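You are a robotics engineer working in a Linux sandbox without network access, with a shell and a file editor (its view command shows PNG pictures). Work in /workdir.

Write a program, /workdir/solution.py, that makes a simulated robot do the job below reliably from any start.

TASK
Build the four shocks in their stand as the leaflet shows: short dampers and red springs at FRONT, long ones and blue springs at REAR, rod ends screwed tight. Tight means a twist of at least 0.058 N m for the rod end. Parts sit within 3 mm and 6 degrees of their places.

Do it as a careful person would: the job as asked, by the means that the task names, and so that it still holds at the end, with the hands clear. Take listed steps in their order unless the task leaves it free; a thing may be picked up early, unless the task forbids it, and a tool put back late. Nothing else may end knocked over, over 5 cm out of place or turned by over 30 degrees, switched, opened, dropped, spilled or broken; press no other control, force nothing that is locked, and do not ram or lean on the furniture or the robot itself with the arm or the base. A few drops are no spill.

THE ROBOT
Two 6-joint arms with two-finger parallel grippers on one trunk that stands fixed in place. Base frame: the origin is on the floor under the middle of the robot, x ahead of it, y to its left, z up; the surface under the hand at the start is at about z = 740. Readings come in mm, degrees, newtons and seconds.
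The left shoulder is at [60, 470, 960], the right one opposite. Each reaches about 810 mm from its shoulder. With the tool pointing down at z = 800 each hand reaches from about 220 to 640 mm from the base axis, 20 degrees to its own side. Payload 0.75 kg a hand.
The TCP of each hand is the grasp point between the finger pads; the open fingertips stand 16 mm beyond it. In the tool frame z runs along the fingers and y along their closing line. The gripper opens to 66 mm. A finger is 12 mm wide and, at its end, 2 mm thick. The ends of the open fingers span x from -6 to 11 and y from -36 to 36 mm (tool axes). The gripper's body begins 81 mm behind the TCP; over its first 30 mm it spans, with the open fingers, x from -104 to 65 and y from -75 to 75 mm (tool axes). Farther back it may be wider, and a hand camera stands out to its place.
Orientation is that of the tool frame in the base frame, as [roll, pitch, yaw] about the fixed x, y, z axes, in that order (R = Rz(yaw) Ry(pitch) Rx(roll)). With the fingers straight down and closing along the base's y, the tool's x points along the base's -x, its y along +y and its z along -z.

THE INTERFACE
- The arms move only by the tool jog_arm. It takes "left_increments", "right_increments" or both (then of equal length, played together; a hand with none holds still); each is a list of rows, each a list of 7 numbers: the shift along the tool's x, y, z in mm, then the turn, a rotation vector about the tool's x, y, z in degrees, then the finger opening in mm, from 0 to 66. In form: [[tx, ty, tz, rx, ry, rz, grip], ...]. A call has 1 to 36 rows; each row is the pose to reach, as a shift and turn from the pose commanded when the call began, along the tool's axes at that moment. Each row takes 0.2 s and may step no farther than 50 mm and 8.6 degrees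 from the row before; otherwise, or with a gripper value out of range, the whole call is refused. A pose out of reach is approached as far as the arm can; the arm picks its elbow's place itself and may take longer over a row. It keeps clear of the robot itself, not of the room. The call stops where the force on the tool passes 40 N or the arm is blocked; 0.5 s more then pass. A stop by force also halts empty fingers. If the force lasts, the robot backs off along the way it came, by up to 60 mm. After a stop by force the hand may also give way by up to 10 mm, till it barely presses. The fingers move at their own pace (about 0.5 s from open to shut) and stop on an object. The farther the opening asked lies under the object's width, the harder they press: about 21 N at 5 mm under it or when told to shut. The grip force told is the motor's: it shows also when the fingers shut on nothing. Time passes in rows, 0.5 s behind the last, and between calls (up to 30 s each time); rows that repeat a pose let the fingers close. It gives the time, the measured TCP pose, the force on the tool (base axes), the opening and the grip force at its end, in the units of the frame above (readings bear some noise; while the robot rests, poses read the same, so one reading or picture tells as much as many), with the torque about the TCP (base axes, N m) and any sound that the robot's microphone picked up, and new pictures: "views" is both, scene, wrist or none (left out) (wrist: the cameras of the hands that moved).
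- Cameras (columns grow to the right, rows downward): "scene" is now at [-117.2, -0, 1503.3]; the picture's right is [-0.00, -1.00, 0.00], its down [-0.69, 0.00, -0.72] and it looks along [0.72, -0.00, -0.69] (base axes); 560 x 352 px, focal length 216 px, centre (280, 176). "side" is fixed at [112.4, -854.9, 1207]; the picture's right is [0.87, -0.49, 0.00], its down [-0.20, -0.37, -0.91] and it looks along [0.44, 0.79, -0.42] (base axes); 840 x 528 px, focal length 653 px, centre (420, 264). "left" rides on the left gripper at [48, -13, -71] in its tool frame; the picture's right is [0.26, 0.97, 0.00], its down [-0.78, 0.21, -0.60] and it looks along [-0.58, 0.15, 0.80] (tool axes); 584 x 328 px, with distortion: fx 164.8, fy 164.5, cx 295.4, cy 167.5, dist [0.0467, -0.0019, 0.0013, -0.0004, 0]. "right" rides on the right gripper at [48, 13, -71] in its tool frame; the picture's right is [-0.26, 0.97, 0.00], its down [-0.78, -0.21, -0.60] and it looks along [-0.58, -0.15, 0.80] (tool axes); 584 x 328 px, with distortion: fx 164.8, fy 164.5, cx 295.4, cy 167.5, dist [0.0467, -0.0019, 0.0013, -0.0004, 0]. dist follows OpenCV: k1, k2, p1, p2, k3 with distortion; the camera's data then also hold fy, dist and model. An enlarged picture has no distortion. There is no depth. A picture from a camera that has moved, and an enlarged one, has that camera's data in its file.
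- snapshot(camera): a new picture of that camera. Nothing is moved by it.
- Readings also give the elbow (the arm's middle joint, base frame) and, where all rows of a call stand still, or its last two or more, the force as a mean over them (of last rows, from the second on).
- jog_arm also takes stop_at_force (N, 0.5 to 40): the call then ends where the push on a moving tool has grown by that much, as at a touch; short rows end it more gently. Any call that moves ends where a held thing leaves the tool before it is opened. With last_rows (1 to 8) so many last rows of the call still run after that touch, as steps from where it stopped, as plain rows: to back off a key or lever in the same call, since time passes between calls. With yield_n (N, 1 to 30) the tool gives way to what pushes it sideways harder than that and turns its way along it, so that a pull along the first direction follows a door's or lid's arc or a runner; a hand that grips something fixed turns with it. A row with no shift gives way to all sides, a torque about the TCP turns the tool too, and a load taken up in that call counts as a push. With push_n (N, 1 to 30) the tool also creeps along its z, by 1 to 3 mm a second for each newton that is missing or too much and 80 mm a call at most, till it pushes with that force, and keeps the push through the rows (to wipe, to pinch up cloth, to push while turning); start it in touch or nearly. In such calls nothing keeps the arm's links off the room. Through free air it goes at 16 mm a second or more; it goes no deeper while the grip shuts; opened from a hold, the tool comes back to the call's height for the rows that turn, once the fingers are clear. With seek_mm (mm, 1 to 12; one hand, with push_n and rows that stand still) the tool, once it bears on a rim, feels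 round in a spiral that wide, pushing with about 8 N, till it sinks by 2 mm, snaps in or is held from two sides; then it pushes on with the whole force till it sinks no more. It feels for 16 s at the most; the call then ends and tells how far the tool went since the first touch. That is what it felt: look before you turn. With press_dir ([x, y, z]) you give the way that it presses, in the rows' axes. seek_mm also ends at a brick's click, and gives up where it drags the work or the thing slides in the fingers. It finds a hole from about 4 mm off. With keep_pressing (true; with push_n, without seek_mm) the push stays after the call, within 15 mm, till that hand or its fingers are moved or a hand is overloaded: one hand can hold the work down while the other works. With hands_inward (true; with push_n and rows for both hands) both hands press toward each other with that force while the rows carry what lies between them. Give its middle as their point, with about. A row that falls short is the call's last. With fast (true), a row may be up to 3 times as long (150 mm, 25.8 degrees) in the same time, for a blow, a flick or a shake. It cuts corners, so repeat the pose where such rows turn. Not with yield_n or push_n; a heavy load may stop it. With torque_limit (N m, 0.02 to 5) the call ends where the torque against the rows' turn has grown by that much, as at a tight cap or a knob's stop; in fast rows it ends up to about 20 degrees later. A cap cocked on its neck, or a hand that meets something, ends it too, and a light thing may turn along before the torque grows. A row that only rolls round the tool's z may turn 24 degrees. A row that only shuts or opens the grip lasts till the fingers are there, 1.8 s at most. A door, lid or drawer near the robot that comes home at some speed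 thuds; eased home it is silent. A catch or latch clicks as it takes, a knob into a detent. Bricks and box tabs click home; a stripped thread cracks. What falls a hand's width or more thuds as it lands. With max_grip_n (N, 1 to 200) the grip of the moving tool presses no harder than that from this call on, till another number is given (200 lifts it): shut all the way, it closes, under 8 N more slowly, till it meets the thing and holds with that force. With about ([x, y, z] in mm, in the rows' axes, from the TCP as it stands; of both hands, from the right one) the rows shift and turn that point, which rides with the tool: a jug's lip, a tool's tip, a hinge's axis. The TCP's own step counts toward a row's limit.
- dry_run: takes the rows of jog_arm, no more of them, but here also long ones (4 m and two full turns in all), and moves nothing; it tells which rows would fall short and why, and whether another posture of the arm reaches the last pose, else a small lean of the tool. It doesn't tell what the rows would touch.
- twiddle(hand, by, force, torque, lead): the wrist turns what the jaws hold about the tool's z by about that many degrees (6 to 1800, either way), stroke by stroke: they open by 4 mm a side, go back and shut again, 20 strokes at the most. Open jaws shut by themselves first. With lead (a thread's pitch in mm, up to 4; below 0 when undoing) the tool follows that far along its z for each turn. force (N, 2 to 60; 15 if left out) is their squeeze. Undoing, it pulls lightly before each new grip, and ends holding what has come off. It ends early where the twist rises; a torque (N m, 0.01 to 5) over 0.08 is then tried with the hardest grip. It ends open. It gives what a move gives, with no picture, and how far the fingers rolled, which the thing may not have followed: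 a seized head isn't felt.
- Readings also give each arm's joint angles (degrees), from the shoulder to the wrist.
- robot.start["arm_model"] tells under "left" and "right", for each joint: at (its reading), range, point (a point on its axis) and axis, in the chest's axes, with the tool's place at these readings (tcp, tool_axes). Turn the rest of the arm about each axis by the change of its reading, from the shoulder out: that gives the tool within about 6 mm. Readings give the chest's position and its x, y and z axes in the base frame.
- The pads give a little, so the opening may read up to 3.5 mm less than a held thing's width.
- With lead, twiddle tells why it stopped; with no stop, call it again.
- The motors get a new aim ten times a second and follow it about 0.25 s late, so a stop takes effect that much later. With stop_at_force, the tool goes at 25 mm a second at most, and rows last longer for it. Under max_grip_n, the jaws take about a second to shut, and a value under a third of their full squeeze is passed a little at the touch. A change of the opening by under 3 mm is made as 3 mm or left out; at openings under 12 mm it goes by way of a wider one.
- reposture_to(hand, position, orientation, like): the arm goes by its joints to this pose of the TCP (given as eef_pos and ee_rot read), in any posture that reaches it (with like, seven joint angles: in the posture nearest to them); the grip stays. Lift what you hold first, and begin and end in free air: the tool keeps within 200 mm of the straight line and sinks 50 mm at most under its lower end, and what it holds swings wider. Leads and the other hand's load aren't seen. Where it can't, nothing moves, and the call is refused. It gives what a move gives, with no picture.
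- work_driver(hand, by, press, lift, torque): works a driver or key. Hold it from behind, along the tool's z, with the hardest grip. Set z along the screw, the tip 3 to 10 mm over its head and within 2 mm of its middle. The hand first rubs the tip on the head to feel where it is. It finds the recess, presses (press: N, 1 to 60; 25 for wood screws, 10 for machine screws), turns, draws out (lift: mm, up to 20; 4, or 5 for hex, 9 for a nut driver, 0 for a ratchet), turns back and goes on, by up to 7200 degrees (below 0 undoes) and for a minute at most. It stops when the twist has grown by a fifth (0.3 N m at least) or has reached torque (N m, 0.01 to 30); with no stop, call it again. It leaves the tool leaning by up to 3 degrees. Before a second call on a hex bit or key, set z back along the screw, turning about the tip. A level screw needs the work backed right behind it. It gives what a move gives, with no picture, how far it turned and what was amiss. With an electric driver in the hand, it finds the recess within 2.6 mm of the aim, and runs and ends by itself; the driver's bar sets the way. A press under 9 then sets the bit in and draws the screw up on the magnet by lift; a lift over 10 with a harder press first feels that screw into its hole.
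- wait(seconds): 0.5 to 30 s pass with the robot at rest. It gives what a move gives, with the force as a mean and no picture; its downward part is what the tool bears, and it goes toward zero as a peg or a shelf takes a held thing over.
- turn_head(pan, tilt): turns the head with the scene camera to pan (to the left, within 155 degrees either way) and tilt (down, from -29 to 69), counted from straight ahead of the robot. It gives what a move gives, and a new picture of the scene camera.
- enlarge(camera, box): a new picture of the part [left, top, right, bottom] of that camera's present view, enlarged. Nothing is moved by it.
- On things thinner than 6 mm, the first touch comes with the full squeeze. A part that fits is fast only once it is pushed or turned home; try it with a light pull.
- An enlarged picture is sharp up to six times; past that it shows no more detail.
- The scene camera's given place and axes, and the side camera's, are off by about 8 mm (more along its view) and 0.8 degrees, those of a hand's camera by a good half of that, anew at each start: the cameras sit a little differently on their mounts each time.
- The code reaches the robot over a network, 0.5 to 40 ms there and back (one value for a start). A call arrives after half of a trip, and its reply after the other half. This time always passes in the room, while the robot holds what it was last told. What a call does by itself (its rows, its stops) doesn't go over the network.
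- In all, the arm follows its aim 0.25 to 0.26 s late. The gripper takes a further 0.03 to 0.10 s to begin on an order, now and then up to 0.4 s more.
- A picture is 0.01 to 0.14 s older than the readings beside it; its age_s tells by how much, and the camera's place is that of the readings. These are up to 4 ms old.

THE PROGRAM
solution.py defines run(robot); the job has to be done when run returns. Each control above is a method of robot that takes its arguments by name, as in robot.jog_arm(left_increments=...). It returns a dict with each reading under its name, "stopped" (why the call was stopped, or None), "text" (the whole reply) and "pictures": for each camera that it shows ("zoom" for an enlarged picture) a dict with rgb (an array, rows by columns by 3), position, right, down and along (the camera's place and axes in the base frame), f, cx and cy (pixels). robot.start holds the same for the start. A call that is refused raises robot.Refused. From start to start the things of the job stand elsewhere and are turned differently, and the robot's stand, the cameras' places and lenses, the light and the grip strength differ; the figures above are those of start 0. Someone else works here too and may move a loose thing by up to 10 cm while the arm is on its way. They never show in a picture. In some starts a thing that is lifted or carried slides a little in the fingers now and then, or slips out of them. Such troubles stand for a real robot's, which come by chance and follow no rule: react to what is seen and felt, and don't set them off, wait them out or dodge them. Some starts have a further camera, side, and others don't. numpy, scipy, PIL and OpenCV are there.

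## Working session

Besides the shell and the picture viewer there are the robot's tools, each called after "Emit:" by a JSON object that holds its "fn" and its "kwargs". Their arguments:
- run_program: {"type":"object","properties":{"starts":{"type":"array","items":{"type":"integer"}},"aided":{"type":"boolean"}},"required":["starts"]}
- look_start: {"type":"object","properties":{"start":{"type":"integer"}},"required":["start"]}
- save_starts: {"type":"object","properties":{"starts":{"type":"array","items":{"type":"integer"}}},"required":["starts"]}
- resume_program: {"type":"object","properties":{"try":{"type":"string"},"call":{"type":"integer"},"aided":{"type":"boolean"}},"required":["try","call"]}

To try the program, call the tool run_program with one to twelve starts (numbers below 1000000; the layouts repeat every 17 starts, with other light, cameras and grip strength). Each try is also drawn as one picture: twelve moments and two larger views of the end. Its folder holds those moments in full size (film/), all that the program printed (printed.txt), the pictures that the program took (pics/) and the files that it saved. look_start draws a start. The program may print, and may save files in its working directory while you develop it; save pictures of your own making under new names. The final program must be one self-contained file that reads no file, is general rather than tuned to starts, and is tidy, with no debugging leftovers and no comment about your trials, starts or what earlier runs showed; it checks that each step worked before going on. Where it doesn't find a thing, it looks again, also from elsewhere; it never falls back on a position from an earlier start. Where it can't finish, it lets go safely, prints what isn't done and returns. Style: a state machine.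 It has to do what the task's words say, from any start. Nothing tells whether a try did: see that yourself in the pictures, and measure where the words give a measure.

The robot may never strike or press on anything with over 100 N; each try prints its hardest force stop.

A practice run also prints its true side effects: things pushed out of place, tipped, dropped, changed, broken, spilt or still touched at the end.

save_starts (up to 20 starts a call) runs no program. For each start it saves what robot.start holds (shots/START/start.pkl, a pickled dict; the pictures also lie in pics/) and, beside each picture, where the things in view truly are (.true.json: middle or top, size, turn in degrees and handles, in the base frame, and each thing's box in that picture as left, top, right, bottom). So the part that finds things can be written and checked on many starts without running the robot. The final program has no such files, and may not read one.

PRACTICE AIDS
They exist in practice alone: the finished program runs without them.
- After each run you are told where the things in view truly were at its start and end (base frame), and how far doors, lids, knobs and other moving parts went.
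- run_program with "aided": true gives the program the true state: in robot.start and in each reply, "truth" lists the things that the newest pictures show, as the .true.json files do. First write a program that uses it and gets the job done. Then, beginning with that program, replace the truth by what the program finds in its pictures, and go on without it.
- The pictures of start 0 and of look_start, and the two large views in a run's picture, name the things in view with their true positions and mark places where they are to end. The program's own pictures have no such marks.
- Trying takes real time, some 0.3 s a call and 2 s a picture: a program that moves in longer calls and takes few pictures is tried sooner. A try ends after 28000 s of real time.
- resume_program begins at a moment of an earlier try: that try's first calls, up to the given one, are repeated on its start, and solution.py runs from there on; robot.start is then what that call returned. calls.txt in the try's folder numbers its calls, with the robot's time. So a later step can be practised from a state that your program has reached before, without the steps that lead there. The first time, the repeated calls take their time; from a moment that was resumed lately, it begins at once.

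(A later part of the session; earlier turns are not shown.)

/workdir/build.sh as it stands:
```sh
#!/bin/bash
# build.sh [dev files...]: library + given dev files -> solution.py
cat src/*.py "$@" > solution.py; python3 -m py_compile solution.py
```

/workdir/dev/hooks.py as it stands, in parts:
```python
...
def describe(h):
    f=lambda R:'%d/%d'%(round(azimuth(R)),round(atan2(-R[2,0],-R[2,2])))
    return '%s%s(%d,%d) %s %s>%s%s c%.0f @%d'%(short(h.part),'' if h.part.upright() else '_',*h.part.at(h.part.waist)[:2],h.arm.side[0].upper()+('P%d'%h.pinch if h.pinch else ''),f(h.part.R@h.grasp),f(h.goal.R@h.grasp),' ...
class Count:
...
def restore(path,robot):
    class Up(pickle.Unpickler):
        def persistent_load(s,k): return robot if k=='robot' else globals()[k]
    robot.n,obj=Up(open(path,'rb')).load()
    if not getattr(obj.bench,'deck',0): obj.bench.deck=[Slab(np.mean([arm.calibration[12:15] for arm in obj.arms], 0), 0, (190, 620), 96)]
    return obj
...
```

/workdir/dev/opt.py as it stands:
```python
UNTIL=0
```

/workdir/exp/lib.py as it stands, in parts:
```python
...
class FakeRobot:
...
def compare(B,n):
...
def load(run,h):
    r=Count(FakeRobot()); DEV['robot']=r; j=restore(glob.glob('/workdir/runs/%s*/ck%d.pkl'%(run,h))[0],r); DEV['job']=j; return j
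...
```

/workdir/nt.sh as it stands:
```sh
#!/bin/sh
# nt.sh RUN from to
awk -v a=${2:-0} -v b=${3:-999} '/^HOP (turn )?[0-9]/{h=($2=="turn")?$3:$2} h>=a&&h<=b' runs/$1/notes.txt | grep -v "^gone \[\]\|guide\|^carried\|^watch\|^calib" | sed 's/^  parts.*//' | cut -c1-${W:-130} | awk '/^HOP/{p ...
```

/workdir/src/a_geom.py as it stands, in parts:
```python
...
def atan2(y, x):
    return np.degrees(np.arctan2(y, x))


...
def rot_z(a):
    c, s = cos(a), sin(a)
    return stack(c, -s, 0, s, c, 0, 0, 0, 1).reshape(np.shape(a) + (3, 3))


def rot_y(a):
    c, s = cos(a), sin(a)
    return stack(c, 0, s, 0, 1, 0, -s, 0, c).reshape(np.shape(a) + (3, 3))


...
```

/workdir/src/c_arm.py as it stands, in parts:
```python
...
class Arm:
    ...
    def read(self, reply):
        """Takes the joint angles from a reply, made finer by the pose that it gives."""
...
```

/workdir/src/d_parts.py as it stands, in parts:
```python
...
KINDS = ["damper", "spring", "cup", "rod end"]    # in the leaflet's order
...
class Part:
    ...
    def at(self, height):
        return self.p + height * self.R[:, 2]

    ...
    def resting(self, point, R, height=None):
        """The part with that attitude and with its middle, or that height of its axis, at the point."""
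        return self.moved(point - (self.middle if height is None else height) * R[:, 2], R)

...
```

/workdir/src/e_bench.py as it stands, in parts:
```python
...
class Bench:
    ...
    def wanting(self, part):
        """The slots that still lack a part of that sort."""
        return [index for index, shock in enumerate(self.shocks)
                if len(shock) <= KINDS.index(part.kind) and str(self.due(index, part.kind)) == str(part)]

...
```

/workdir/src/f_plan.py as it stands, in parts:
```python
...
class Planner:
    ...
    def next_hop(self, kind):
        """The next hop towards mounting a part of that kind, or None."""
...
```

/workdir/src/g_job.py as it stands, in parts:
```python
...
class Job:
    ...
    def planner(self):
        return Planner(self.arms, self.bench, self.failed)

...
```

```bash
cd /workdir && ./build.sh dev/hooks.py dev/opt.py && cat exp/lib.py exp/pl1.py && ls runs | tail -30
```

```text
import glob,json,sys,pickle,os
import numpy as np
from PIL import Image
np.set_printoptions(precision=2,suppress=True,linewidth=200)
exec(''.join(open(f).read() for f in sorted(glob.glob('/workdir/src/*.py'))))
exec(open('/workdir/dev/hooks.py').read().replace("open('notes.txt','a').write(NOTES[-1]+'\\n')",'print(NOTES[-1])').replace('precision=1','precision=2'))
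def loadpic(f):
    p=json.load(open(f[:-4]+'.json')); p['rgb']=np.array(Image.open(f).convert('RGB')); return p
def save(ims,fn='/workdir/v/a.png',cols=2):
    ims=[np.clip(i if i.ndim==3 else np.dstack([i]*3),0,255).astype(np.uint8) for i in ims]
    h=max(i.shape[0] for i in ims); w=max(i.shape[1] for i in ims); M=np.zeros((h*((len(ims)+cols-1)//cols),w*cols,3),np.uint8)
    for k,i in enumerate(ims): M[k//cols*h:k//cols*h+i.shape[0],k%cols*w:k%cols*w+i.shape[1]]=i
    Image.fromarray(M).save(fn)
def undump(d):
    if d['rgb'].ndim==1: d=dict(d,rgb=cv2.imdecode(d['rgb'],1),blocked=cv2.imdecode(d['blocked'],0))
    v=View.__new__(View); v.__dict__.update(d); v.rgb=v.rgb.astype(np.float32); v.maps={}
    v.blocked=d['blocked'].astype(np.float32) if 'blocked' in d else 0*v.rgb[...,0]
    if 'demand' not in d: v.demand=0.62 if v.rgb.shape[1]>600 else 0.25
    if 'mat' not in d: v.mat=np.array([125,152,122.])
    return v
def label(im,t):
    im=np.clip(im,0,255).astype(np.uint8).copy(); cv2.putText(im,t,(3,14),0,0.45,(255,255,0),1); return im
def rectify(v,foot,axis,w,z0,z1,s=12,gain=1.0):
    side=unit(np.cross(foot+axis*(z0+z1)/2-v.p,axis)); us=np.arange(-w,w,1/s); zs=np.arange(z1,z0,-1/s)
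    I=np.clip(255*(np.clip(sample(v.rgb,v.project(foot+us[None,:,None]*side+zs[:,None,None]*axis)),0,255)/255)**gain,0,255).astype(np.uint8).copy()
    for z in range(int(z0)+1,int(z1)):
        r=int((z1-z)*s); cv2.line(I,(0,r),(16 if z%5==0 else 7,r),(255,255,0))
        if z%5==0: cv2.putText(I,str(z),(18,r+4),0,.4,(255,255,0)); I[r,45::6]=(255,0,0)
    for u in range(-int(w),int(w)):
        c=int((u+w)*s); cv2.line(I,(c,0),(c,16 if u%5==0 else 7),(255,255,0))
        if u%5==0: I[::6,c]=(255,0,0)
    return I
def topview(v,c,hx,hy,z,s=4,step=10):
    xs=np.arange(c[0]+hx,c[0]-hx,-1/s); ys=np.arange(c[1]+hy,c[1]-hy,-1/s)
    I=np.clip(sample(v.rgb,v.project(stack(xs[:,None],ys[None],z))),0,255).astype(np.uint8).copy()
    for x in range(int(c[0]-hx)//step*step+step,int(c[0]+hx),step): r=int((c[0]+hx-x)*s); I[r,30::5]=(255,255,0); cv2.putText(I,str(x),(0,r+4),0,.35,(255,255,0))
    for y in range(int(c[1]-hy)//step*step+step,int(c[1]+hy),step): r=int((c[1]+hy-y)*s); I[14::5,r]=(255,255,0); cv2.putText(I,str(y),(r-10,10),0,.3,(255,255,0))
    return I
def overlay(v,shape,p,R,t='',flip=True):
    I=np.clip(v.rgb+v.blocked[...,None]*[0,0,50],0,255).astype(np.uint8).copy(); pts,n=outline(v,shape,p,R)
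    for u in v.project(pts@R.T+p): cv2.circle(I,tuple(np.clip(u*16,-1e6,1e6).astype(int).tolist()),10,(255,0,255),-1,cv2.LINE_AA,4)
    return label(I[::-1,::-1] if flip else I,t)
def show(run,sel=None,cols=4,sc=0.7,fn='/workdir/v/a.png',gain=1.0):
    PICS=pickle.load(open(glob.glob('/workdir/runs/%s*/log.pkl'%run)[0],'rb'))[0]; ims=[]
    for i,(k,(d,pts,*_)) in enumerate(PICS.items()):
        if sel is not None and not any(s==i or isinstance(s,str) and s.replace('_',' ') in k+' ' for s in sel): continue
        v=undump(d); I=np.clip(255*(v.rgb/255)**gain+v.blocked[...,None]*[0,0,30],0,255).astype(np.uint8).copy()
        if pts is not None:
            for u in v.project(pts): cv2.circle(I,tuple(np.clip(u*16,-1e6,1e6).astype(int).tolist()),12,(255,0,255),-1,cv2.LINE_AA,4)
        ims.append(label(cv2.resize(I[::-1,::-1] if I.shape[1]==584 else I,None,fx=sc,fy=sc,interpolation=cv2.INTER_AREA),k))
    save(ims,fn,cols)
class FakeRobot:
    def __init__(s,n=0): s.start=pickle.load(open('/workdir/shots/%d/start.pkl'%n,'rb')); s.Refused=Exception
def table(c,tilts,lo=-90,hi=90):
    m=(SPINS>=lo)&(SPINS<=hi); print('   ',' '.join('%3d'%x for x in SPINS[m]))
    for t,r in zip(tilts,c): print('%3d'%t,' '.join('  .' if x>=NEVER else '%3d'%x for x in r[m]))
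def pano(n,ks=(0,)):
    o=pickle.load(open(sorted(glob.glob('/workdir/runs/*_start%d/pano.pkl'%n))[-1],'rb')); return [undump(o[s,k]) for k in ks for s in('left','right')],o['cal']
def cmap(v):
    C=dict(black=(255,0,255),white=(255,255,255),red=(255,0,0),blue=(0,80,255),wood=(200,150,0),mat=(0,70,0))
    return sum(v.colour(k)[...,None]*np.array(c) for k,c in C.items())
def things(n): return json.load(open('/workdir/shots/%d/pics/000_scene.true.json'%(n%17)))['things']
def compare(B,n):
    out=[]; left=list(B.loose)
    for t in things(n):
        c=np.array(t['centre'])-[0,0,740]; nm=t['name'].replace('spring cup','cup'); cand=[p for p in left if str(p)==nm]
        p=min(cand,key=lambda p:norm(p.at(p.height/2)-c),default=None)
        if p is None or norm(p.at(p.height/2)-c)>15: out.append('MISSING %s %s'%(nm,c)); continue
        left.remove(p); tilt=angle(p.R[:,2],Z); e=p.at(p.height/2)-c
        if abs(e[2])>2.5 or abs(tilt-t['tilt'])>6.5 or norm(e)>9: out.append('%s %s err %s tilt %.0f/%d'%(nm,c,e.round(),tilt,t['tilt']))
        elif nm=='rod end' and tilt<10 and abs(wrap(atan2(p.R[1,0],p.R[0,0])-t['yaw']-90,180))>12: out.append('yaw %s %.0f'%(c,wrap(atan2(p.R[1,0],p.R[0,0])-t['yaw']-90,180)))
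    return out+['EXTRA %s %s'%(p,p.p.round()) for p in left]
def wides(n):
    o=pickle.load(open(sorted(glob.glob('/workdir/runs/*_start%d/pano.pkl'%n))[-1],'rb')); return [undump(o[s,k,'w']) for k in (0,1,2) for s in('left','right')]
def load(run,h):
    r=Count(FakeRobot()); DEV['robot']=r; j=restore(glob.glob('/workdir/runs/%s*/ck%d.pkl'%(run,h))[0],r); DEV['job']=j; return j
def pics(run,name):
    P=pickle.load(open(glob.glob('/workdir/runs/%s*/log.pkl'%run)[0],'rb'))[0]
    return [(undump(v[0]),*v[2]) for k,v in P.items() if name.replace('_',' ') in k+' ']
exec(open('/workdir/exp/lib.py').read())
import time
def desc(h):
    tool=h.part.R@h.grasp; t2=h.goal.R@h.grasp
    f=lambda R:'%d/%d'%(round(atan2(-R[0,1],R[1,1])),round(atan2(R[2,0]*-1,-R[2,2])))
    return '%s%s(%d,%d)%s %s>%s%s c%.0f'%({'damper':'d','spring':'s','cup':'c','rod end':'e'}[h.part.kind].upper() if h.part.long else {'damper':'d','spring':'s','cup':'c','rod end':'e'}[h.part.kind],'' if h.part.upright() else '_',*h.part.p[:2],h.arm.side[0].upper()+'P'*h.pinch,f(tool),f(t2),'#%d'%h.slot if h.slot is not None else '(%d,%d)'%tuple(h.goal.at(h.goal.waist)[:2]),h.cost)
for n in map(int,sys.argv[1:]):
    B,cal=pickle.load(open('/tmp/bench%d.pkl'%n,'rb')); r=FakeRobot(n); arms=[Arm(r,'right'),Arm(r,'left')]
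    for A,c in zip(arms,cal): A.calibration=c
    t=time.time(); out=[]
    for k in range(45):
        left=[len(s) for s in B.shocks]
        if min(left)==4: break
        kind=KINDS[min(left)]; h=Planner(arms,B,[]).next_hop(kind)
        if h is None: out.append('STUCK %s'%[(str(p),p.p.round()) for p in B.loose if p.kind==kind]); break
        out.append(desc(h)); P=h.part; P.p,P.R=h.goal.p,h.goal.R
        if h.slot is not None and h.slot in B.wanting(P): B.loose.remove(P); B.shocks[h.slot].append(P)
    print(n,len(out),'%.0fs'%(time.time()-t),' | '.join(o for o in out if os.environ.get('ALL') or not o[-2]=='c'))
033_start2
033_start3
033_start4
033_start5
033_start6
033_start7
033_start8
034_start0
034_start1
034_start3
034_start9
035_start0
035_start1
035_start2
035_start3
035_start4
035_start9
036_start0
036_start1
036_start2
036_start4
036_start5
037_start10
037_start11
037_start12
037_start3
037_start6
037_start7
037_start8
037_start9
```

Emit:
{"fn": "run_program", "kwargs": {"starts": [13,14,15,16]}}

```text
start 13: the program ran to its end; ended at 101 s after 78 calls; force stops 0; side effects: none; picture: runs/038_start13/film.png
truly, at the start (base frame, mm): short damper middle [618.0, 170.0, 801.0], turned -90.0 degrees; red spring middle [460.0, 184.0, 769.0], turned -67.0 degrees; spring cup middle [595.0, -106.0, 747.0], turned -141.0 degrees; short damper middle [602.0, 265.0, 801.0], turned -83.0 degrees; red spring middle [503.0, 386.0, 769.0], turned -2.0 degrees; spring cup middle [613.0, -50.0, 747.0], turned 101.0 degrees; long damper middle [610.0, 217.0, 809.0], turned -76.0 degrees; blue spring middle [400.0, 124.0, 777.0], turned 80.0 degrees; spring cup middle [371.0, -222.0, 747.0], turned 12.0 degrees; long damper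 middle [626.0, 123.0, 809.0], turned -69.0 degrees; blue spring middle [380.0, 322.0, 777.0], turned 102.0 degrees; spring cup middle [645.0, -302.0, 747.0], turned 177.0 degrees; rod end middle [527.0, -253.0, 766.0], turned -110.0 degrees; rod end middle [521.0, -295.0, 766.0], turned -100.0 degrees; rod end middle [472.0, -347.0, 747.0], turned 51.0 degrees; rod end middle [510.0, -378.0, 766.0], turned -80.0 degrees
truly, at the end (base frame, mm): short damper middle [618.0, 170.0, 801.0], turned -90.0 degrees; red spring middle [460.0, 184.0, 769.0], turned -67.0 degrees; spring cup middle [595.0, -106.0, 747.0], turned -141.0 degrees; short damper middle [602.0, 265.0, 801.0], turned -83.0 degrees; red spring middle [503.0, 386.0, 769.0], turned -2.0 degrees; spring cup middle [613.0, -50.0, 747.0], turned 101.0 degrees; long damper middle [610.0, 217.0, 809.0], turned -76.0 degrees; blue spring middle [400.0, 124.0, 777.0], turned 80.0 degrees; spring cup middle [371.0, -222.0, 747.0], turned 12.0 degrees; long damper middle [626.0, 123.0, 809.0], turned -69.0 degrees; blue spring middle [380.0, 322.0, 777.0], turned 102.0 degrees; spring cup middle [645.0, -302.0, 747.0], turned 177.0 degrees; rod end middle [527.0, -253.0, 766.0], turned -110.0 degrees; rod end middle [521.0, -295.0, 766.0], turned -100.0 degrees; rod end middle [472.0, -347.0, 747.0], turned 51.0 degrees; rod end middle [510.0, -378.0, 766.0], turned -80.0 degrees
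Not done: shock 1 from the front lacks its damper, spring, cup, rod end.
Not done: shock 2 from the front lacks its damper, spring, cup, rod end.
Not done: shock 3 from the front lacks its damper, spring, cup, rod end.
Not done: shock 4 from the front lacks its damper, spring, cup, rod end.
hops 0 calls 78 55 s cpu 13 [] [] []

start 14: the program ran to its end; ended at 127 s after 114 calls; force stops 0; side effects: none; picture: runs/038_start14/film.png
truly, at the start (base frame, mm): short damper middle [606.0, 223.0, 801.0], turned -102.0 degrees; red spring middle [405.0, 235.0, 769.0], turned -50.0 degrees; spring cup middle [441.0, -3.0, 747.0], turned 111.0 degrees; short damper middle [611.0, 319.0, 801.0], turned -95.0 degrees; red spring middle [541.0, 408.0, 769.0], turned -47.0 degrees; spring cup middle [368.0, 30.0, 747.0], turned 40.0 degrees; long damper middle [609.0, 271.0, 809.0], turned -88.0 degrees; blue spring middle [528.0, 207.0, 777.0], turned 27.0 degrees; spring cup middle [614.0, -119.0, 747.0], turned -18.0 degrees; long damper middle [603.0, 175.0, 809.0], turned -81.0 degrees; blue spring middle [349.0, 176.0, 777.0], turned 84.0 degrees; spring cup middle [405.0, -244.0, 747.0], turned -101.0 degrees; rod end middle [535.0, -191.0, 766.0], turned -118.0 degrees; rod end middle [536.0, -237.0, 759.0], turned -170.0 degrees; rod end middle [512.0, -272.0, 766.0], turned -98.0 degrees; rod end middle [591.0, -396.0, 745.0], turned 81.0 degrees
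truly, at the end (base frame, mm): short damper middle [606.0, 223.0, 801.0], turned -102.0 degrees; red spring middle [405.0, 235.0, 769.0], turned -50.0 degrees; spring cup middle [441.0, -3.0, 747.0], turned 111.0 degrees; short damper middle [611.0, 319.0, 801.0], turned -95.0 degrees; red spring middle [541.0, 408.0, 769.0], turned -47.0 degrees; spring cup middle [368.0, 30.0, 747.0], turned 40.0 degrees; long damper middle [609.0, 271.0, 809.0], turned -88.0 degrees; blue spring middle [528.0, 207.0, 777.0], turned 27.0 degrees; spring cup middle [614.0, -119.0, 747.0], turned -18.0 degrees; long damper middle [603.0, 175.0, 809.0], turned -81.0 degrees; blue spring middle [349.0, 176.0, 777.0], turned 84.0 degrees; spring cup middle [405.0, -244.0, 747.0], turned -101.0 degrees; rod end middle [535.0, -191.0, 766.0], turned -118.0 degrees; rod end middle [536.0, -237.0, 759.0], turned -170.0 degrees; rod end middle [512.0, -272.0, 766.0], turned -98.0 degrees; rod end middle [591.0, -396.0, 745.0], turned 81.0 degrees
Not done: shock 1 from the front lacks its damper, spring, cup, rod end.
Not done: shock 2 from the front lacks its damper, spring, cup, rod end.
Not done: shock 3 from the front lacks its damper, spring, cup, rod end.
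Not done: shock 4 from the front lacks its damper, spring, cup, rod end.
hops 0 calls 114 79 s cpu 18 [] [] []

start 15: the program ran to its end; ended at 127 s after 115 calls; force stops 0; side effects: none; picture: runs/038_start15/film.png
truly, at the start (base frame, mm): short damper middle [569.0, 220.0, 801.0], turned -111.0 degrees; red spring middle [445.0, 241.0, 769.0], turned -101.0 degrees; spring cup middle [574.0, -54.0, 747.0], turned 89.0 degrees; short damper middle [589.0, 314.0, 801.0], turned -104.0 degrees; red spring middle [480.0, 347.0, 769.0], turned -9.0 degrees; spring cup middle [435.0, -255.0, 747.0], turned -145.0 degrees; long damper middle [579.0, 267.0, 809.0], turned -97.0 degrees; blue spring middle [348.0, 80.0, 777.0], turned 37.0 degrees; spring cup middle [481.0, -306.0, 747.0], turned -163.0 degrees; long damper middle [558.0, 173.0, 809.0], turned -90.0 degrees; blue spring middle [409.0, 158.0, 777.0], turned 114.0 degrees; spring cup middle [363.0, -373.0, 747.0], turned -34.0 degrees; rod end middle [570.0, -168.0, 745.0], turned 71.0 degrees; rod end middle [588.0, -321.0, 766.0], turned -94.0 degrees; rod end middle [587.0, -363.0, 766.0], turned -84.0 degrees; rod end middle [586.0, -405.0, 766.0], turned -74.0 degrees
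truly, at the end (base frame, mm): short damper middle [569.0, 220.0, 801.0], turned -111.0 degrees; red spring middle [445.0, 241.0, 769.0], turned -101.0 degrees; spring cup middle [574.0, -54.0, 747.0], turned 89.0 degrees; short damper middle [589.0, 314.0, 801.0], turned -104.0 degrees; red spring middle [480.0, 347.0, 769.0], turned -9.0 degrees; spring cup middle [435.0, -255.0, 747.0], turned -145.0 degrees; long damper middle [579.0, 267.0, 809.0], turned -97.0 degrees; blue spring middle [348.0, 80.0, 777.0], turned 37.0 degrees; spring cup middle [481.0, -306.0, 747.0], turned -163.0 degrees; long damper middle [558.0, 173.0, 809.0], turned -90.0 degrees; blue spring middle [409.0, 158.0, 777.0], turned 114.0 degrees; spring cup middle [363.0, -373.0, 747.0], turned -34.0 degrees; rod end middle [570.0, -168.0, 745.0], turned 71.0 degrees; rod end middle [588.0, -321.0, 766.0], turned -94.0 degrees; rod end middle [587.0, -363.0, 766.0], turned -84.0 degrees; rod end middle [586.0, -405.0, 766.0], turned -74.0 degrees
Not done: shock 1 from the front lacks its damper, spring, cup, rod end.
Not done: shock 2 from the front lacks its damper, spring, cup, rod end.
Not done: shock 3 from the front lacks its damper, spring, cup, rod end.
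Not done: shock 4 from the front lacks its damper, spring, cup, rod end.
hops 0 calls 115 81 s cpu 17 [] [] []

start 16: the program ran to its end; ended at 128 s after 115 calls; force stops 0; side effects: none; picture: runs/038_start16/film.png
truly, at the start (base frame, mm): short damper middle [563.0, 230.0, 801.0], turned -110.0 degrees; red spring middle [383.0, 235.0, 769.0], turned -79.0 degrees; spring cup middle [459.0, -351.0, 747.0], turned -62.0 degrees; short damper middle [582.0, 324.0, 801.0], turned -103.0 degrees; red spring middle [500.0, 396.0, 769.0], turned -14.0 degrees; spring cup middle [535.0, -193.0, 747.0], turned -132.0 degrees; long damper middle [572.0, 277.0, 809.0], turned -96.0 degrees; blue spring middle [377.0, 136.0, 777.0], turned 45.0 degrees; spring cup middle [406.0, 7.0, 747.0], turned 88.0 degrees; long damper middle [553.0, 183.0, 809.0], turned -89.0 degrees; blue spring middle [417.0, 189.0, 777.0], turned 112.0 degrees; spring cup middle [710.0, -220.0, 747.0], turned -35.0 degrees; rod end middle [588.0, -82.0, 745.0], turned 66.0 degrees; rod end middle [570.0, -293.0, 766.0], turned -81.0 degrees; rod end middle [578.0, -334.0, 766.0], turned -71.0 degrees; rod end middle [602.0, -371.0, 759.0], turned 120.0 degrees
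truly, at the end (base frame, mm): short damper middle [563.0, 230.0, 801.0], turned -110.0 degrees; red spring middle [383.0, 235.0, 769.0], turned -79.0 degrees; spring cup middle [459.0, -351.0, 747.0], turned -62.0 degrees; short damper middle [582.0, 324.0, 801.0], turned -103.0 degrees; red spring middle [500.0, 396.0, 769.0], turned -14.0 degrees; spring cup middle [535.0, -193.0, 747.0], turned -132.0 degrees; long damper middle [572.0, 277.0, 809.0], turned -96.0 degrees; blue spring middle [377.0, 136.0, 777.0], turned 45.0 degrees; spring cup middle [406.0, 7.0, 747.0], turned 88.0 degrees; long damper middle [553.0, 183.0, 809.0], turned -89.0 degrees; blue spring middle [417.0, 189.0, 777.0], turned 112.0 degrees; spring cup middle [710.0, -220.0, 747.0], turned -35.0 degrees; rod end middle [588.0, -82.0, 745.0], turned 66.0 degrees; rod end middle [570.0, -293.0, 766.0], turned -81.0 degrees; rod end middle [578.0, -334.0, 766.0], turned -71.0 degrees; rod end middle [602.0, -371.0, 759.0], turned 120.0 degrees
Not done: shock 1 from the front lacks its damper, spring, cup, rod end.
Not done: shock 2 from the front lacks its damper, spring, cup, rod end.
Not done: shock 3 from the front lacks its damper, spring, cup, rod end.
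Not done: shock 4 from the front lacks its damper, spring, cup, rod end.
hops 0 calls 115 80 s cpu 17 [] [] []
```

```bash
cd /workdir && cat > exp/pl2.py <<'E'
exec(open('/workdir/exp/lib.py').read())
import time
def first(n): return load(sorted(glob.glob('/workdir/runs/03[6-9]_start%d/ck1.pkl'%n))[-1].split('/')[3]+'/..//'+sorted(glob.glob('/workdir/runs/03[6-9]_start%d/ck1.pkl'%n))[-1].split('/')[3]+'/',1) if 0 else restore(sorted(glob.glob('/workdir/runs/03[6-9]_start%d/ck1.pkl'%n))[-1],DEV.setdefault('robot',Count(FakeRobot())))
def simulate(j,every=False):
    B=j.bench; out=[]; worst=0
    for k in range(45):
        left=[len(s) for s in B.shocks]
        if min(left)==4: break
        kind=KINDS[min(left)]; h=j.planner().next_hop(kind)
        if h is None: out.append('STUCK %s'%[(str(p),p.p.round()) for p in B.loose if p.kind==kind]); break
        if every or h.cost>=15: out.append(describe(h).rsplit(' @')[0])
        P=h.part; P.p,P.R=h.goal.p,h.goal.R
        if h.pinch:
            mid=P.at(P.middle); R=rot_z(atan2(P.R[1,2],P.R[0,2]))@rot_y(95); q=P.resting(np.r_[mid[:2],5.1],R); P.p,P.R=q.p,q.R
        if h.slot is not None and h.slot in B.wanting(P): B.loose.remove(P); B.shocks[h.slot].append(P)
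    return k,out
if __name__=='__main__':
  for n in map(int,sys.argv[1:]):
    j=first(n); t=time.time(); c=compare(j.bench,n); k,out=simulate(j,os.environ.get('ALL'))
    print(n,j.bench.stand[0][:2].round(),k,'%.0fs'%(time.time()-t),' | '.join(out),c or '')
E
(python3 exp/pl2.py 0 1 2 3 4 5 6 7 8 > /tmp/a.txt 2>&1 & python3 exp/pl2.py 9 10 11 12 13 14 15 16 > /tmp/b.txt 2>&1; wait; cat /tmp/a.txt /tmp/b.txt)
```

```text
0 [505. -50.] 20 48s c(553,-74) R 3/20>60/20(355,70) c22 | D(596,238) L -76/50>-75/50#2 c17 | D(595,143) L -84/50>-82/50#1 c36 | d(596,286) L -1/55>0/55#1 c19 | e_(575,-470) R 122/-40>-60/55(355,-140) c32 
1 [505.  50.] 21 54s e_(509,-218) RP12 -45/0>45/0(415,-143)_ c77 | D(593,244) L -10/60>-7/60#3 c15 | e_(516,-306) R 87/5>45/5(355,-210)_ c33 | e_(355,-210) R 45/-40>120/55(420,-70) c20 | e_(415,-143) R 41/0>-120/0(355,-210)_ c34 | e_(355,-210) R 60/-40>120/55(355,-70) c21 
2 [505.  50.] 23 47s e_(628,-131) RP12 -135/-25>52/-25(359,-143)_ c89 | e_(359,-143) R -41/-40>120/55(355,-70) c21 | e_(613,-309) RP12 82/25>75/25(414,-138)_ c55 | e_(414,-138) R 162/-40>-60/55(355,-140) c22 
3 [555.   0.] 44 130s s(645,128) L -173/-50>172/-50(420,-70) c16 | e_(588,-197) RP12 -98/-20>60/-20(294,-143)_ c47 | D(605,295) L -76/50>-75/50#2 c20 | D(603,199) L -1/55>0/55#1 c50 | e_(294,-143) R -37/-40>-60/55(355,-140) c22 | e_(622,-438) R -113/-40>90/55(420,70) c29 | e_(627,-302) RP4 37/15>45/15(410,-150)_ c80 | e_(410,-150) RP12 45/5>53/5(351,-144)_ c42 | e_(351,-144) RP12 52/5>45/5(350,-214)_ c42 | e_(350,-214) RP12 45/5>52/5(351,-144)_ c42 | e_(351,-144) RP12 52/5>45/5(350,-214)_ c42 | e_(350,-214) RP12 45/5>52/5(351,-144)_ c42 | e_(351,-144) RP12 52/5>45/5(350,-214)_ c42 | e_(350,-214) RP12 45/5>52/5(351,-144)_ c42 | e_(351,-144) RP12 52/5>45/5(350,-214)_ c42 | e_(350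,-214) RP12 45/5>52/5(351,-144)_ c42 | e_(351,-144) RP12 52/5>45/5(350,-214)_ c42 | e_(350,-214) RP12 45/5>52/5(351,-144)_ c42 | e_(351,-144) RP12 52/5>45/5(350,-214)_ c42 | e_(350,-214) RP12 45/5>52/5(351,-144)_ c42 | e_(351,-144) RP12 52/5>45/5(350,-214)_ c42 | e_(350,-214) RP12 45/5>52/5(351,-144)_ c42 | e_(351,-144) RP12 52/5>45/5(350,-214)_ c42 | e_(350,-214) RP12 45/5>52/5(351,-144)_ c42 | e_(351,-144) RP12 52/5>45/5(350,-214)_ c42 | e_(350,-214) RP12 45/5>52/5(351,-144)_ c42 | e_(351,-144) RP12 52/5>45/5(350,-214)_ c42 | e_(350,-214) RP12 45/5>52/5(351,-144)_ c42 | e_(351,-144) RP12 52/5>45/5(350,-214)_ c42 | e_(350,-214) RP12 45/5>52/5(351,-144)_ c42 | e_(351,-144) RP12 52/5>45/5(350,-214)_ c42 ['rod end [ 597. -200.   19.] err [-2.  1.  1.] tilt 85/96']
4 [505.  50.] 23 44s c(561,25) L -7/30>-82/30(355,-70) c24 | e_(579,-55) R 70/30>105/30(355,-140)_ c37 | e_(570,-82) R 160/-30>45/-30(355,-210)_ c38 | D(551,257) L -16/25>-8/25#1 c40 | e_(355,-210) R 45/-40>120/55(355,-70) c21 | e_(355,-140) R 105/-40>-30/55(420,-70) c22 
5 [505. 100.] 20 29s  
6 [505.   0.] 21 71s e_(573,-159) RP12 22/15>38/15(416,-135)_ c45 | D(586,241) L -82/40>-82/40#1 c39 | e(692,-247) R -1/35>45/35(420,70) c18 | e_(416,-135) R 128/-40>30/55(420,70) c22 | e_(579,-359) R -44/0>30/0(355,-280)_ c34 | e_(355,-280) R 30/-40>30/55(420,70) c22 | STUCK [('rod end', array([ 713., -191.,   20.]))] ['yaw [ 692. -248.   26.] -61']
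7 [506.  50.] 24 88s e_(638,-79) RP12 45/40>150/40(416,-144)_ c50 | e_(584,-233) RP12 15/0>38/0(424,-206)_ c79 | c(610,57) L -37/30>-7/30#0 c16 | e_(424,-206) R 40/-20>30/-20(355,-280)_ c33 | e_(355,-280) R 30/-40>120/55(420,-70) c21 | e_(416,-144) R -124/-10>30/-10(355,-280)_ c34 | e_(355,-280) R 30/-40>120/55(355,-70) c20 | e_(536,-264) RP19 7/15>45/15(420,-139)_ c53 | e_(420,-139) R 28/50>120/-45(355,-140) c33 
8 [505.  50.] 21 58s c(575,25) L -44/30>-60/30(420,-70) c19 | D(565,235) L -19/25>-8/25#1 c39 | e(567,-133) R 38/20>45/20(420,0) c16 | e_(603,-347) R -27/50>-60/-45(355,-70) c28 
9 [505.  50.] 10 25s e_(573,-90) RP12 23/25>82/25(414,-139)_ c46 | c(611,-15) R 53/50>120/50(420,-70) c36 | D(571,260) L -8/25>0/25#1 c38 | STUCK [] ['MISSING blue spring [598. 118.  37.]', 'rod end [576. -97.   5.] err [-0.  1.  1.] tilt 85/95', 'yaw [ 629. -257.   26.] 24', 'rod end [ 604. -301.   19.] err [-2.  0.  1.] tilt 85/95']
Traceback (most recent call last):
  File "/workdir/exp/pl2.py", line 19, in <module>
    j=first(n); t=time.time(); c=compare(j.bench,n); k,out=simulate(j,os.environ.get('ALL'))
  File "/workdir/exp/pl2.py", line 3, in first
    def first(n): return load(sorted(glob.glob('/workdir/runs/03[6-9]_start%d/ck1.pkl'%n))[-1].split('/')[3]+'/..//'+sorted(glob.glob('/workdir/runs/03[6-9]_start%d/ck1.pkl'%n))[-1].split('/')[3]+'/',1) if 0 else restore(sorted(glob.glob('/workdir/runs/03[6-9]_start%d/ck1.pkl'%n))[-1],DEV.setdefault('robot',Count(FakeRobot())))
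                                                                                                                                                                                                                             ~~~~~~~~~~~~~~~~~~~~~~~~~~~~~~~~~~~~~~~~~~~~~~~~~~~~~~~~~~~~^^^^
IndexError: list index out of range
```

Emit:
{"fn": "save_starts", "kwargs": {"starts": [20,23,24,27]}}

```text
shots/20: start.pkl, pics/000_scene.true.json, pics/000_right.true.json, pics/000_left.true.json, pics/000_side.true.json
shots/23: start.pkl, pics/000_scene.true.json, pics/000_right.true.json, pics/000_left.true.json, pics/000_side.true.json
shots/24: start.pkl, pics/000_scene.true.json, pics/000_right.true.json, pics/000_left.true.json, pics/000_side.true.json
shots/27: start.pkl, pics/000_scene.true.json, pics/000_right.true.json, pics/000_left.true.json, pics/000_side.true.json
```

Emit:
{"fn": "run_program", "kwargs": {"starts": [10]}}

```text
start 10: the program ran to its end; ended at 130 s after 115 calls; force stops 0; side effects: none; picture: runs/040_start10/film.png
truly, at the start (base frame, mm): short damper middle [594.0, 217.0, 801.0], turned -91.0 degrees; red spring middle [412.0, 276.0, 769.0], turned -96.0 degrees; spring cup middle [394.0, -22.0, 747.0], turned 95.0 degrees; short damper middle [581.0, 312.0, 801.0], turned -84.0 degrees; red spring middle [416.0, 445.0, 769.0], turned -14.0 degrees; spring cup middle [308.0, -237.0, 747.0], turned -71.0 degrees; long damper middle [588.0, 265.0, 809.0], turned -77.0 degrees; blue spring middle [426.0, 213.0, 777.0], turned 160.0 degrees; spring cup middle [303.0, 37.0, 747.0], turned -56.0 degrees; long damper middle [601.0, 170.0, 809.0], turned -70.0 degrees; blue spring middle [546.0, 392.0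, 777.0], turned 151.0 degrees; spring cup middle [739.0, -298.0, 747.0], turned -151.0 degrees; rod end middle [458.0, -152.0, 766.0], turned -91.0 degrees; rod end middle [460.0, -203.0, 759.0], turned 90.0 degrees; rod end middle [474.0, -235.0, 766.0], turned -71.0 degrees; rod end middle [580.0, -326.0, 745.0], turned 44.0 degrees
truly, at the end (base frame, mm): short damper middle [594.0, 217.0, 801.0], turned -91.0 degrees; red spring middle [412.0, 276.0, 769.0], turned -96.0 degrees; spring cup middle [394.0, -22.0, 747.0], turned 95.0 degrees; short damper middle [581.0, 312.0, 801.0], turned -84.0 degrees; red spring middle [416.0, 445.0, 769.0], turned -14.0 degrees; spring cup middle [308.0, -237.0, 747.0], turned -71.0 degrees; long damper middle [588.0, 265.0, 809.0], turned -77.0 degrees; blue spring middle [426.0, 213.0, 777.0], turned 160.0 degrees; spring cup middle [303.0, 37.0, 747.0], turned -56.0 degrees; long damper middle [601.0, 170.0, 809.0], turned -70.0 degrees; blue spring middle [546.0, 392.0, 777.0], turned 151.0 degrees; spring cup middle [739.0, -298.0, 747.0], turned -151.0 degrees; rod end middle [458.0, -152.0, 766.0], turned -91.0 degrees; rod end middle [460.0, -203.0, 759.0], turned 90.0 degrees; rod end middle [474.0, -235.0, 766.0], turned -71.0 degrees; rod end middle [580.0, -326.0, 745.0], turned 44.0 degrees
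Not done: shock 1 from the front lacks its damper, spring, cup, rod end.
Not done: shock 2 from the front lacks its damper, spring, cup, rod end.
Not done: shock 3 from the front lacks its damper, spring, cup, rod end.
Not done: shock 4 from the front lacks its damper, spring, cup, rod end.
hops 0 calls 115 66 s cpu 23 [] [] []
```

```bash
cd /workdir && python3 - <<'E'
import json
for n in (20,23,24,27):
    for m in (n,n-17):
        T=json.load(open('shots/%d/pics/000_scene.true.json'%m))['things']
        print(m,[(tuple(round(x) for x in t['centre']),round(t['tilt'])) for t in T if t['name']=='rod end'])
E
sed -i "s#^def first(n).*#def first(n): return restore(sorted(glob.glob('/workdir/runs/03[6-9]_start%d/ck1.pkl'%n)+glob.glob('/workdir/runs/04*_start%d/ck1.pkl'%n))[-1],DEV.setdefault('robot',Count(FakeRobot())))#" exp/pl2.py
(python3 exp/pl2.py 10 11 12 13 > /tmp/a.txt 2>&1 & python3 exp/pl2.py 14 15 16 > /tmp/b.txt 2>&1; wait; cat /tmp/a.txt /tmp/b.txt | cut -c1-900); W=150 ./nt.sh 037_start6 14 40 | grep -E "HOP|TROUBLE|parts|search|sight" | tail -30
```

```text
20 [((573, -176, 766), 0), ((597, -200, 759), 96), ((631, -299, 759), 95), ((625, -433, 745), 95)]
3 [((573, -176, 766), 0), ((597, -200, 759), 96), ((631, -299, 759), 95), ((625, -433, 745), 95)]
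23 [((575, -165, 745), 95), ((712, -204, 759), 95), ((692, -248, 766), 0), ((574, -355, 745), 95)]
6 [((575, -165, 745), 95), ((712, -203, 759), 95), ((692, -248, 766), 0), ((574, -355, 745), 95)]
24 [((642, -85, 747), 85), ((578, -235, 759), 100), ((542, -266, 759), 95), ((526, -295, 766), 0)]
7 [((642, -85, 747), 85), ((578, -235, 759), 100), ((542, -266, 759), 95), ((526, -295, 766), 0)]
27 [((458, -152, 766), 0), ((460, -202, 759), 95), ((474, -235, 766), 0), ((581, -326, 745), 95)]
10 [((458, -152, 766), 0), ((460, -203, 759), 95), ((474, -235, 766), 0), ((580, -326, 745), 95)]
10 [505.  50.] 22 92s c(739,-298) R 13/40>-7/40(420,0) c18 | e_(585,-330) R -46/0>30/0(355,-210)_ c34 | e_(355,-210) R 30/-40>120/55(355,-70) c21 | e_(466,-202) RP4 0/0>38/0(366,-201)_ c77 | e_(366,-201) R 37/-40>-60/55(355,-140) c25 
11 [505. -50.] 4 47s D(599,183) L -92/50>-75/50#1 c42 | STUCK [] ['MISSING short damper [642. 321.  61.]']
12 [505.   0.] 23 95s e_(575,-299) RP12 90/0>45/0(415,-144)_ c77 | e_(585,-157) RP19 90/20>90/20(420,-210)_ c51 | D(565,195) L -80/40>-82/40#1 c38 | e_(420,-210) R 108/-40>105/55(355,-70) c21 | e_(565,-372) R -68/-40>-60/55(355,-140) c22 | e_(415,-144) R 43/15>-165/15(355,-280)_ c36 | e_(355,-280) R 15/-40>105/55(355,70) c22 
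13 [505.   0.] 20 51s c(613,-49) R -128/-40>128/-40(355,-70) c17 | D(610,218) L -13/70>-22/70#3 c25 | e_(476,-342) RP12 -15/10>45/10(352,-134)_ c48 | e_(352,-134) R 112/-40>-30/55(420,-70) c23 
14 [505.   0.] 23 102s e_(535,-231) RP4 98/0>45/0(429,-129)_ c77 | D(603,175) L -11/40>-7/40#1 c38 | e_(597,-397) R -11/0>45/0(355,-280)_ c33 | e_(355,-280) R 45/-40>-60/55(355,-140) c21 | e_(429,-129) R 47/25>60/25(355,70)_ c41 | e_(355,70) L 60/-40>60/55(355,140) c22 
15 [505. -50.] 20 59s c(574,-54) R 37/25>53/25(420,0) c16 | e_(576,-170) R -21/15>90/15(355,-140)_ c35 | D(578,266) L -87/50>-75/50#2 c17 | D(558,173) L -95/50>-82/50#1 c36 | d(589,313) L -95/40>-82/40#1 c18 | e_(355,-140) R 90/-40>-30/55(420,-70) c22 
16 [505.   0.] 22 83s e_(594,-84) RP12 -112/-30>45/-30(350,-205)_ c47 | D(552,183) L -94/40>-82/40#1 c39 | e_(350,-205) R 133/-40>120/55(355,-70) c22 | e_(607,-367) RP12 37/0>45/0(359,-205)_ c78 | e_(359,-205) R 44/-15>30/-15(355,-280)_ c37 | e_(355,-280) R 30/-40>-60/55(355,-140) c25 
HOP away e(299,159) RP 31/55>52/-30(348,-147)_ c2 @1812; laid 1.0; search 2 []; 
HOP 25 e_(350,-146) R 63/-10>30/-10(355,-280)_ c34 @1862; sight 0.90 0.95 (0,0.4,-0.1) (0,0,0.3); grip 0.81 12.7; laid 0.76; search 2 []; 
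HOP 26 e_(354,-280) R 32/-40>30/55(290,140) c21 @1925; sight 0.97 0.99 (0,0.1,-0.6) (0,0,0.7); grip 0.44 13.8; gauge 1.0 0.95 (-2.0,-0.6,-0.2) (0.9,1.2,10.9); depth -18.8 33:(0,-0.3,1.8)(6.7,-6.7,18.8); gauge 0.99 0.96 (0.3,0.2,0) (0.6,-0.9,-2.5); depth -15.3 9:(4.6,-6.4,15.3); gauge 1.00 0.99 (-0.4,-0.1,0) (0,0.6,0.1); depth -16.4 11:(5.5,-6.2,16.4); gauge 1.00 1.0 (0,0.1,0) (0.7,-0.7,-6.0); depth -12.9 15:(4.3,-6.1,12.9); gauge 1.00 1.0 (-0.1,2.2,0) (5.9,1.7,-7.3); depth -8.3 19:(2.1,-8.4,8.3); TROUBLE place the rod end does not go home; 
HOP away e(312,143) RP 30/54>75/-35(352,-147)_ c2 @2036; TROUBLE lay_down the right arm was held up: it fell short; 
HOP away e(312,143) RP 30/54>75/-35(352,-147)_ c2 @2042; laid 1.1; search 2 []; 
HOP 27 e_(353,-146) R 66/-5>30/-5(355,-280)_ c34 @2091; sight 0.91 0.95 (0.2,0.1,-0.4) (0,0,0.8); grip 0.68 12.7; laid 0.37; search 2 []; 
HOP 28 e_(354,-280) R 29/-40>30/55(290,140) c21 @2155; sight 0.97 0.99 (0.1,0,-0.7) (0,0,0.8); grip 0.61 12.7; gauge 1.0 1.0 (-1.1,-1.6,-1.2) (-1.6,-0.7,0.3); depth -14.5 33:(0,-0.6,1.9)(2.3,-6.6,14.5); gauge 1.0 1.0 (0,0.0,0.1) (-0.6,0.2,1.9); depth -16.4 8:(2.8,-8.5,16.4); gauge 1.0 0.90 (-0.2,-0.2,0.1) (-1.0,0.9,1.4); depth -20.8 8:(2.5,-12.8,20.8); gauge 1.0 1.0 (0.3,0.3,-0.1) (2.1,-1.5,-10.0); depth -12.3 13:(2.2,-8.4,12.3); gauge 1.00 1.0 (0.3,0,0.1) (-0.2,-0.3,-4.1); depth -12.3 15:(3.0,-7.7,12.3); TROUBLE place the rod end does not go home; 
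HOP away e(308,137) RP 30/55>75/-35(353,-148)_ c2 @2257; TROUBLE lay_down the right arm was held up: it fell short; 
HOP away e(308,137) RP 30/55>75/-35(353,-148)_ c2 @2263; laid 1.5; search 2 []; 
HOP 29 e_(353,-147) R 78/-40>30/55(290,140) c24 @2312; sight 0.83 0.98 (0.1,-0.1,-0.6) (0,0,0.2); grip 0.25 12.4; gauge 1.0 1.0 (-0.9,-1.0,-1.0) (-1.3,0.1,0.7); depth -17.1 16:(0.5,-0.3,2.5)(6.8,-6.3,17.1); gauge 1.00 1.0 (0.1,-0.1,-0.1) (0.1,0.6,2.4); depth -19.5 7:(7.7,-7.6,19.5); gauge 1.0 1.0 (0.3,0.2,0) (1.2,-1.5,-9.7); depth -12.6 13:(4.3,-5.1,12.6); gauge 1.0 0.92 (2.3,-3.2,-0.4) (-8.8,-7.3,-5.0); gauge 1.0 0.87 (-0.2,-0.2,-0.2) (-0.3,0.4,5.8); depth -12.1 16:(3.2,-4.2,12.1); gauge 1.0 0.85 (0,0.1,0) (0.5,-0.6,-1.0); depth -9.9 20:(2.6,-3.2,9.9); TROUBLE place the rod end does not go home; 
HOP away e(314,145) RP 30/54>75/-35(352,-149)_ c2 @2432; TROUBLE lay_down the right arm was held up: it fell short; 
HOP away e(314,145) RP 30/54>75/-35(352,-149)_ c2 @2438; laid 1.2; search 2 []; 
HOP 30 e_(352,-147) R 87/-40>30/55(290,140) c22 @2492; sight 0.87 0.98 (0.2,-0.1,-0.6) (0,0,0.4); grip 0.52 12.4; gauge 1.0 1.0 (-0.5,-1.5,-1.0) (-2.9,-1.0,1.2); depth -15.5 22:(-0.6,0.2,1.2)(5.8,-5.1,15.5); gauge 1.0 1.0 (0.2,0.1,-0.1) (1.3,-1.1,-8.0); depth -11.1 11:(4.1,-4.5,11.1); gauge 1.0 0.96 (-0.3,-0.1,-0.1) (-0.1,0.8,1.7); depth -13.5 13:(4.6,-5.7,13.5); gauge 1.0 1.0 (0.3,0.1,0.2) (0.8,-1.2,-5.6); depth -8.3 17:(2.5,-4.2,8.3); gauge 1.0 1.0 (-0.1,-0.1,0) (-0.4,0.2,-1.7); depth -10.2 19:(3.3,-6.9,10.2); TROUBLE place the rod end does not go home; 
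HOP away e(314,141) RP 30/53>75/-35(352,-149)_ c2 @2610; TROUBLE lay_down the right arm was held up: it fell short; 
HOP away e(314,141) RP 30/53>75/-35(352,-149)_ c2 @2616; laid 1.0; search 2 []; 
HOP 31 e_(353,-147) R 79/-40>30/55(290,140) c24 @2665; sight 0.84 0.98 (0.1,-0.1,-0.6) (0,0,0.1); grip 0.47 12.4; gauge 1.0 1.0 (-0.8,-0.9,-0.4) (-1.1,0.5,0.5); depth -17.8 16:(-0.4,-0.5,2.2)(5.9,-7.1,17.8); gauge 1.0 0.99 (0.2,0.1,-0.2) (0.8,-0.8,-2.9); depth -13.2 9:(3.5,-7.5,13.2); gauge 1.0 0.98 (0.1,-0.1,0.2) (-0.8,-0.1,0.4); depth -14.2 11:(4.3,-7.2,14.2); gauge 1.0 0.99 (-0.2,0,-0.2) (-0.1,-0.2,-0.4); depth -14.3 13:(3.0,-7.9,14.3); gauge 1.00 0.99 (0.1,-0.1,0.2) (-0.4,0.4,2.9); depth -14.9 14:(4.0,-10.1,14.9); TROUBLE place the rod end does not go home; 
HOP away e(306,142) RP 31/55>75/-35(352,-147)_ c2 @2770; TROUBLE lay_down the right arm was held up: it fell short; 
HOP away e(306,142) RP 31/55>75/-35(352,-147)_ c2 @2776; laid 1.6; search 4 []; 
HOP 32 e_(351,-146) R 77/-40>30/55(290,140) c25 @2861; sight 0.85 0.98 (0,-0.1,-0.7) (0,0,-0.5); grip 0.56 12.4; gauge 1.0 1.0 (-0.7,-1.2,-0.8) (-1.5,0.2,2.4); depth -17.6 16:(-0.5,0.6,1.8)(6.3,-6.4,17.6); gauge 1.0 1.0 (0.1,0,0) (-0.1,-0.6,-1.3); depth -16.4 8:(5.9,-7.0,16.4); gauge 1.0 1.0 (0.1,0.1,0) (0.4,-0.5,-2.0); depth -14.8 11:(4.4,-8.4,14.8); gauge 1.0 1.0 (-0.1,0,0.0) (-0.6,0.2,2.1); depth -15.7 14:(4.2,-9.3,15.7); gauge 1.0 1.0 (0,-0.2,-0.1) (-0.4,1.0,5.0); depth -18.8 15:(5.8,-12.3,18.8); TROUBLE place the rod end does not go home; 
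HOP away e(316,140) RP 30/55>75/-35(353,-148)_ c2 @2967; TROUBLE lay_down the right arm was held up: it fell short; 
HOP away e(316,140) RP 30/55>75/-35(353,-148)_ c2 @2973; laid 1.6; search 2 []; 
HOP 33 e_(352,-147) R 78/-40>30/55(290,140) c24 @3022; sight 0.83 0.98 (0.1,-0.1,-0.6) (0,0,0); grip 0.51 12.7; gauge 1.0 0.99 (-2.1,3.1,0.2) (10.9,3.3,-0.1); gauge 1.0 0.96 (-0.1,-0.1,-0.1) (-0.3,0.7,2.1); depth -14.8 15:(-0.6,-0.6,0.9)(6.7,-5.3,14.8); gauge 1.0 0.95 (-0.1,-0.1,0.2) (0.3,0,2.0); gauge 1.0 0.95 (0.3,0.1,-0.2) (-0.4,1.2,0.5); depth -18.6 5:(12.4,-11.5,18.6); gauge 1.0 0.96 (0.3,0.3,0.3) (1.7,-1.6,-10.6); gauge 1.0 0.92 (-0.2,-0.3,-0.1) (-1.1,0.3,6.3); depth -12.6 11:(9.1,-3.7,12.6); gauge 1.0 0.98 (0,-0.1,0) (-0.2,0.4,4.1); gauge 1.0 0.95 (0.3,0.2,0.1) (0.9,-0.7,-9.5); depth -8.6 16:(6.1,-2.6,8.6); gauge 1.0 1.0 (-0.2,0,0) (0.2,1.0,-5.7); gauge 1.0 0.98 (-0.1,0,-0.1) (-0.1,-0.1,-1.0); depth -7.1 21:(5.0,-2.8,7.1); TROUBLE place the rod end does not go home; 
HOP away e(321,146) RP 29/52>90/-40(355,-148)_ c2 @3164; laid 1.1; STOPPED 3175 stopped in row 2 (right hand): the force on the tool passed its limit at 40 N (the readings are from after the stop); the commanded pose ; TROUBLE lay_down the right arm was held up: stopped in row 2 (right hand): the force on the tool passed its limit at 40 N (the readings are from after; 
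HOP away e(321,146) RP 29/52>90/-40(355,-148)_ c2 @3178; laid 0.82; search 2 []; 
HOP 34 e_(355,-149) R 81/-40>30/55(290,140) c23 @3232; sight 0.84 0.97 (0.1,-0.1,-0.6) (0,0,-0.2); grip 0.60 13.8; gauge 1.0 0.99 (-0.7,-3.3,-0.8) (-9.7,-0.7,-0.5); gauge 1.0 0.99 (0.2,0,0) (0,-0.3,-3.3); depth -28.5 27:(43.5,-17.8,1.8)(4.8,1.4,28.5); gauge 1.0 0.99 (-0.1,-0.1,0) (-0.1,0,-0.8); depth -28.1 7:(1.4,0,28.1); gauge 1.0 1.0 (0.1,0.3,0.1) (2.6,-1.4,-10.2); depth -22.4 14:(1.0,-0.4,22.4); gauge 1.0 1.0 (0,-0.1,-0.1) (-1.5,0.7,6.2); depth -24.2 17:(1.9,-0.4,24.2); gauge 1.00 0.98 (5.7,3.1,-1.6) (1.3,-6.3,9.1); depth -2.1 36:(-1.2,-1.6,2.0)(-0.1,-1.3,2.1); TROUBLE place the rod end does not go home; 
HOP away e(295,142) RP 27/57>90/-40(354,-152)_ c2 @3368; TROUBLE lay_down the right arm was held up: it fell short; 
HOP away e(295,142) RP 27/57>90/-40(354,-152)_ c2 @3374; laid 1.0; search 2 []; 
HOP 35 e_(354,-151) R 99/-40>30/55(290,140) c22 @3422; sight 0.84 0.98 (0.1,0,-0.5) (0,0,-0.5); grip 0.34 12.4; gauge 1.0 1.0 (0.1,-2.5,-0.9) (-4.4,-3.7,-7.9); depth -11.7 16:(-0.1,0.3,1.9)(3.0,-3.4,11.7); gauge 1.0 1.0 (0.2,0,0) (-0.4,0.1,0); depth -12.5 8:(0.3,-5.7,12.5); gauge 1.0 1.0 (0,0,0) (-0.2,0,-0.2); depth -12.8 9:(0.5,-7.7,12.8); gauge 1.0 1.0 (-0.1,0,-0.1) (-0.6,0.5,8.5); depth -15.4 10:(1.0,-10.8,15.4); gauge 1.0 0.99 (-0.1,-0.1,0) (-0.2,0.6,1.7); depth -17.1 13:(2.7,-8.9,17.1); TROUBLE place the rod end does not go home; 
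HOP away e(306,137) RP 30/55>75/-35(352,-149)_ c2 @3521; TROUBLE lay_down the right arm was held up: it fell short; 
HOP away e(306,137) RP 30/55>75/-35(352,-149)_ c2 @3527; laid 1.3; search 2 []; 
```

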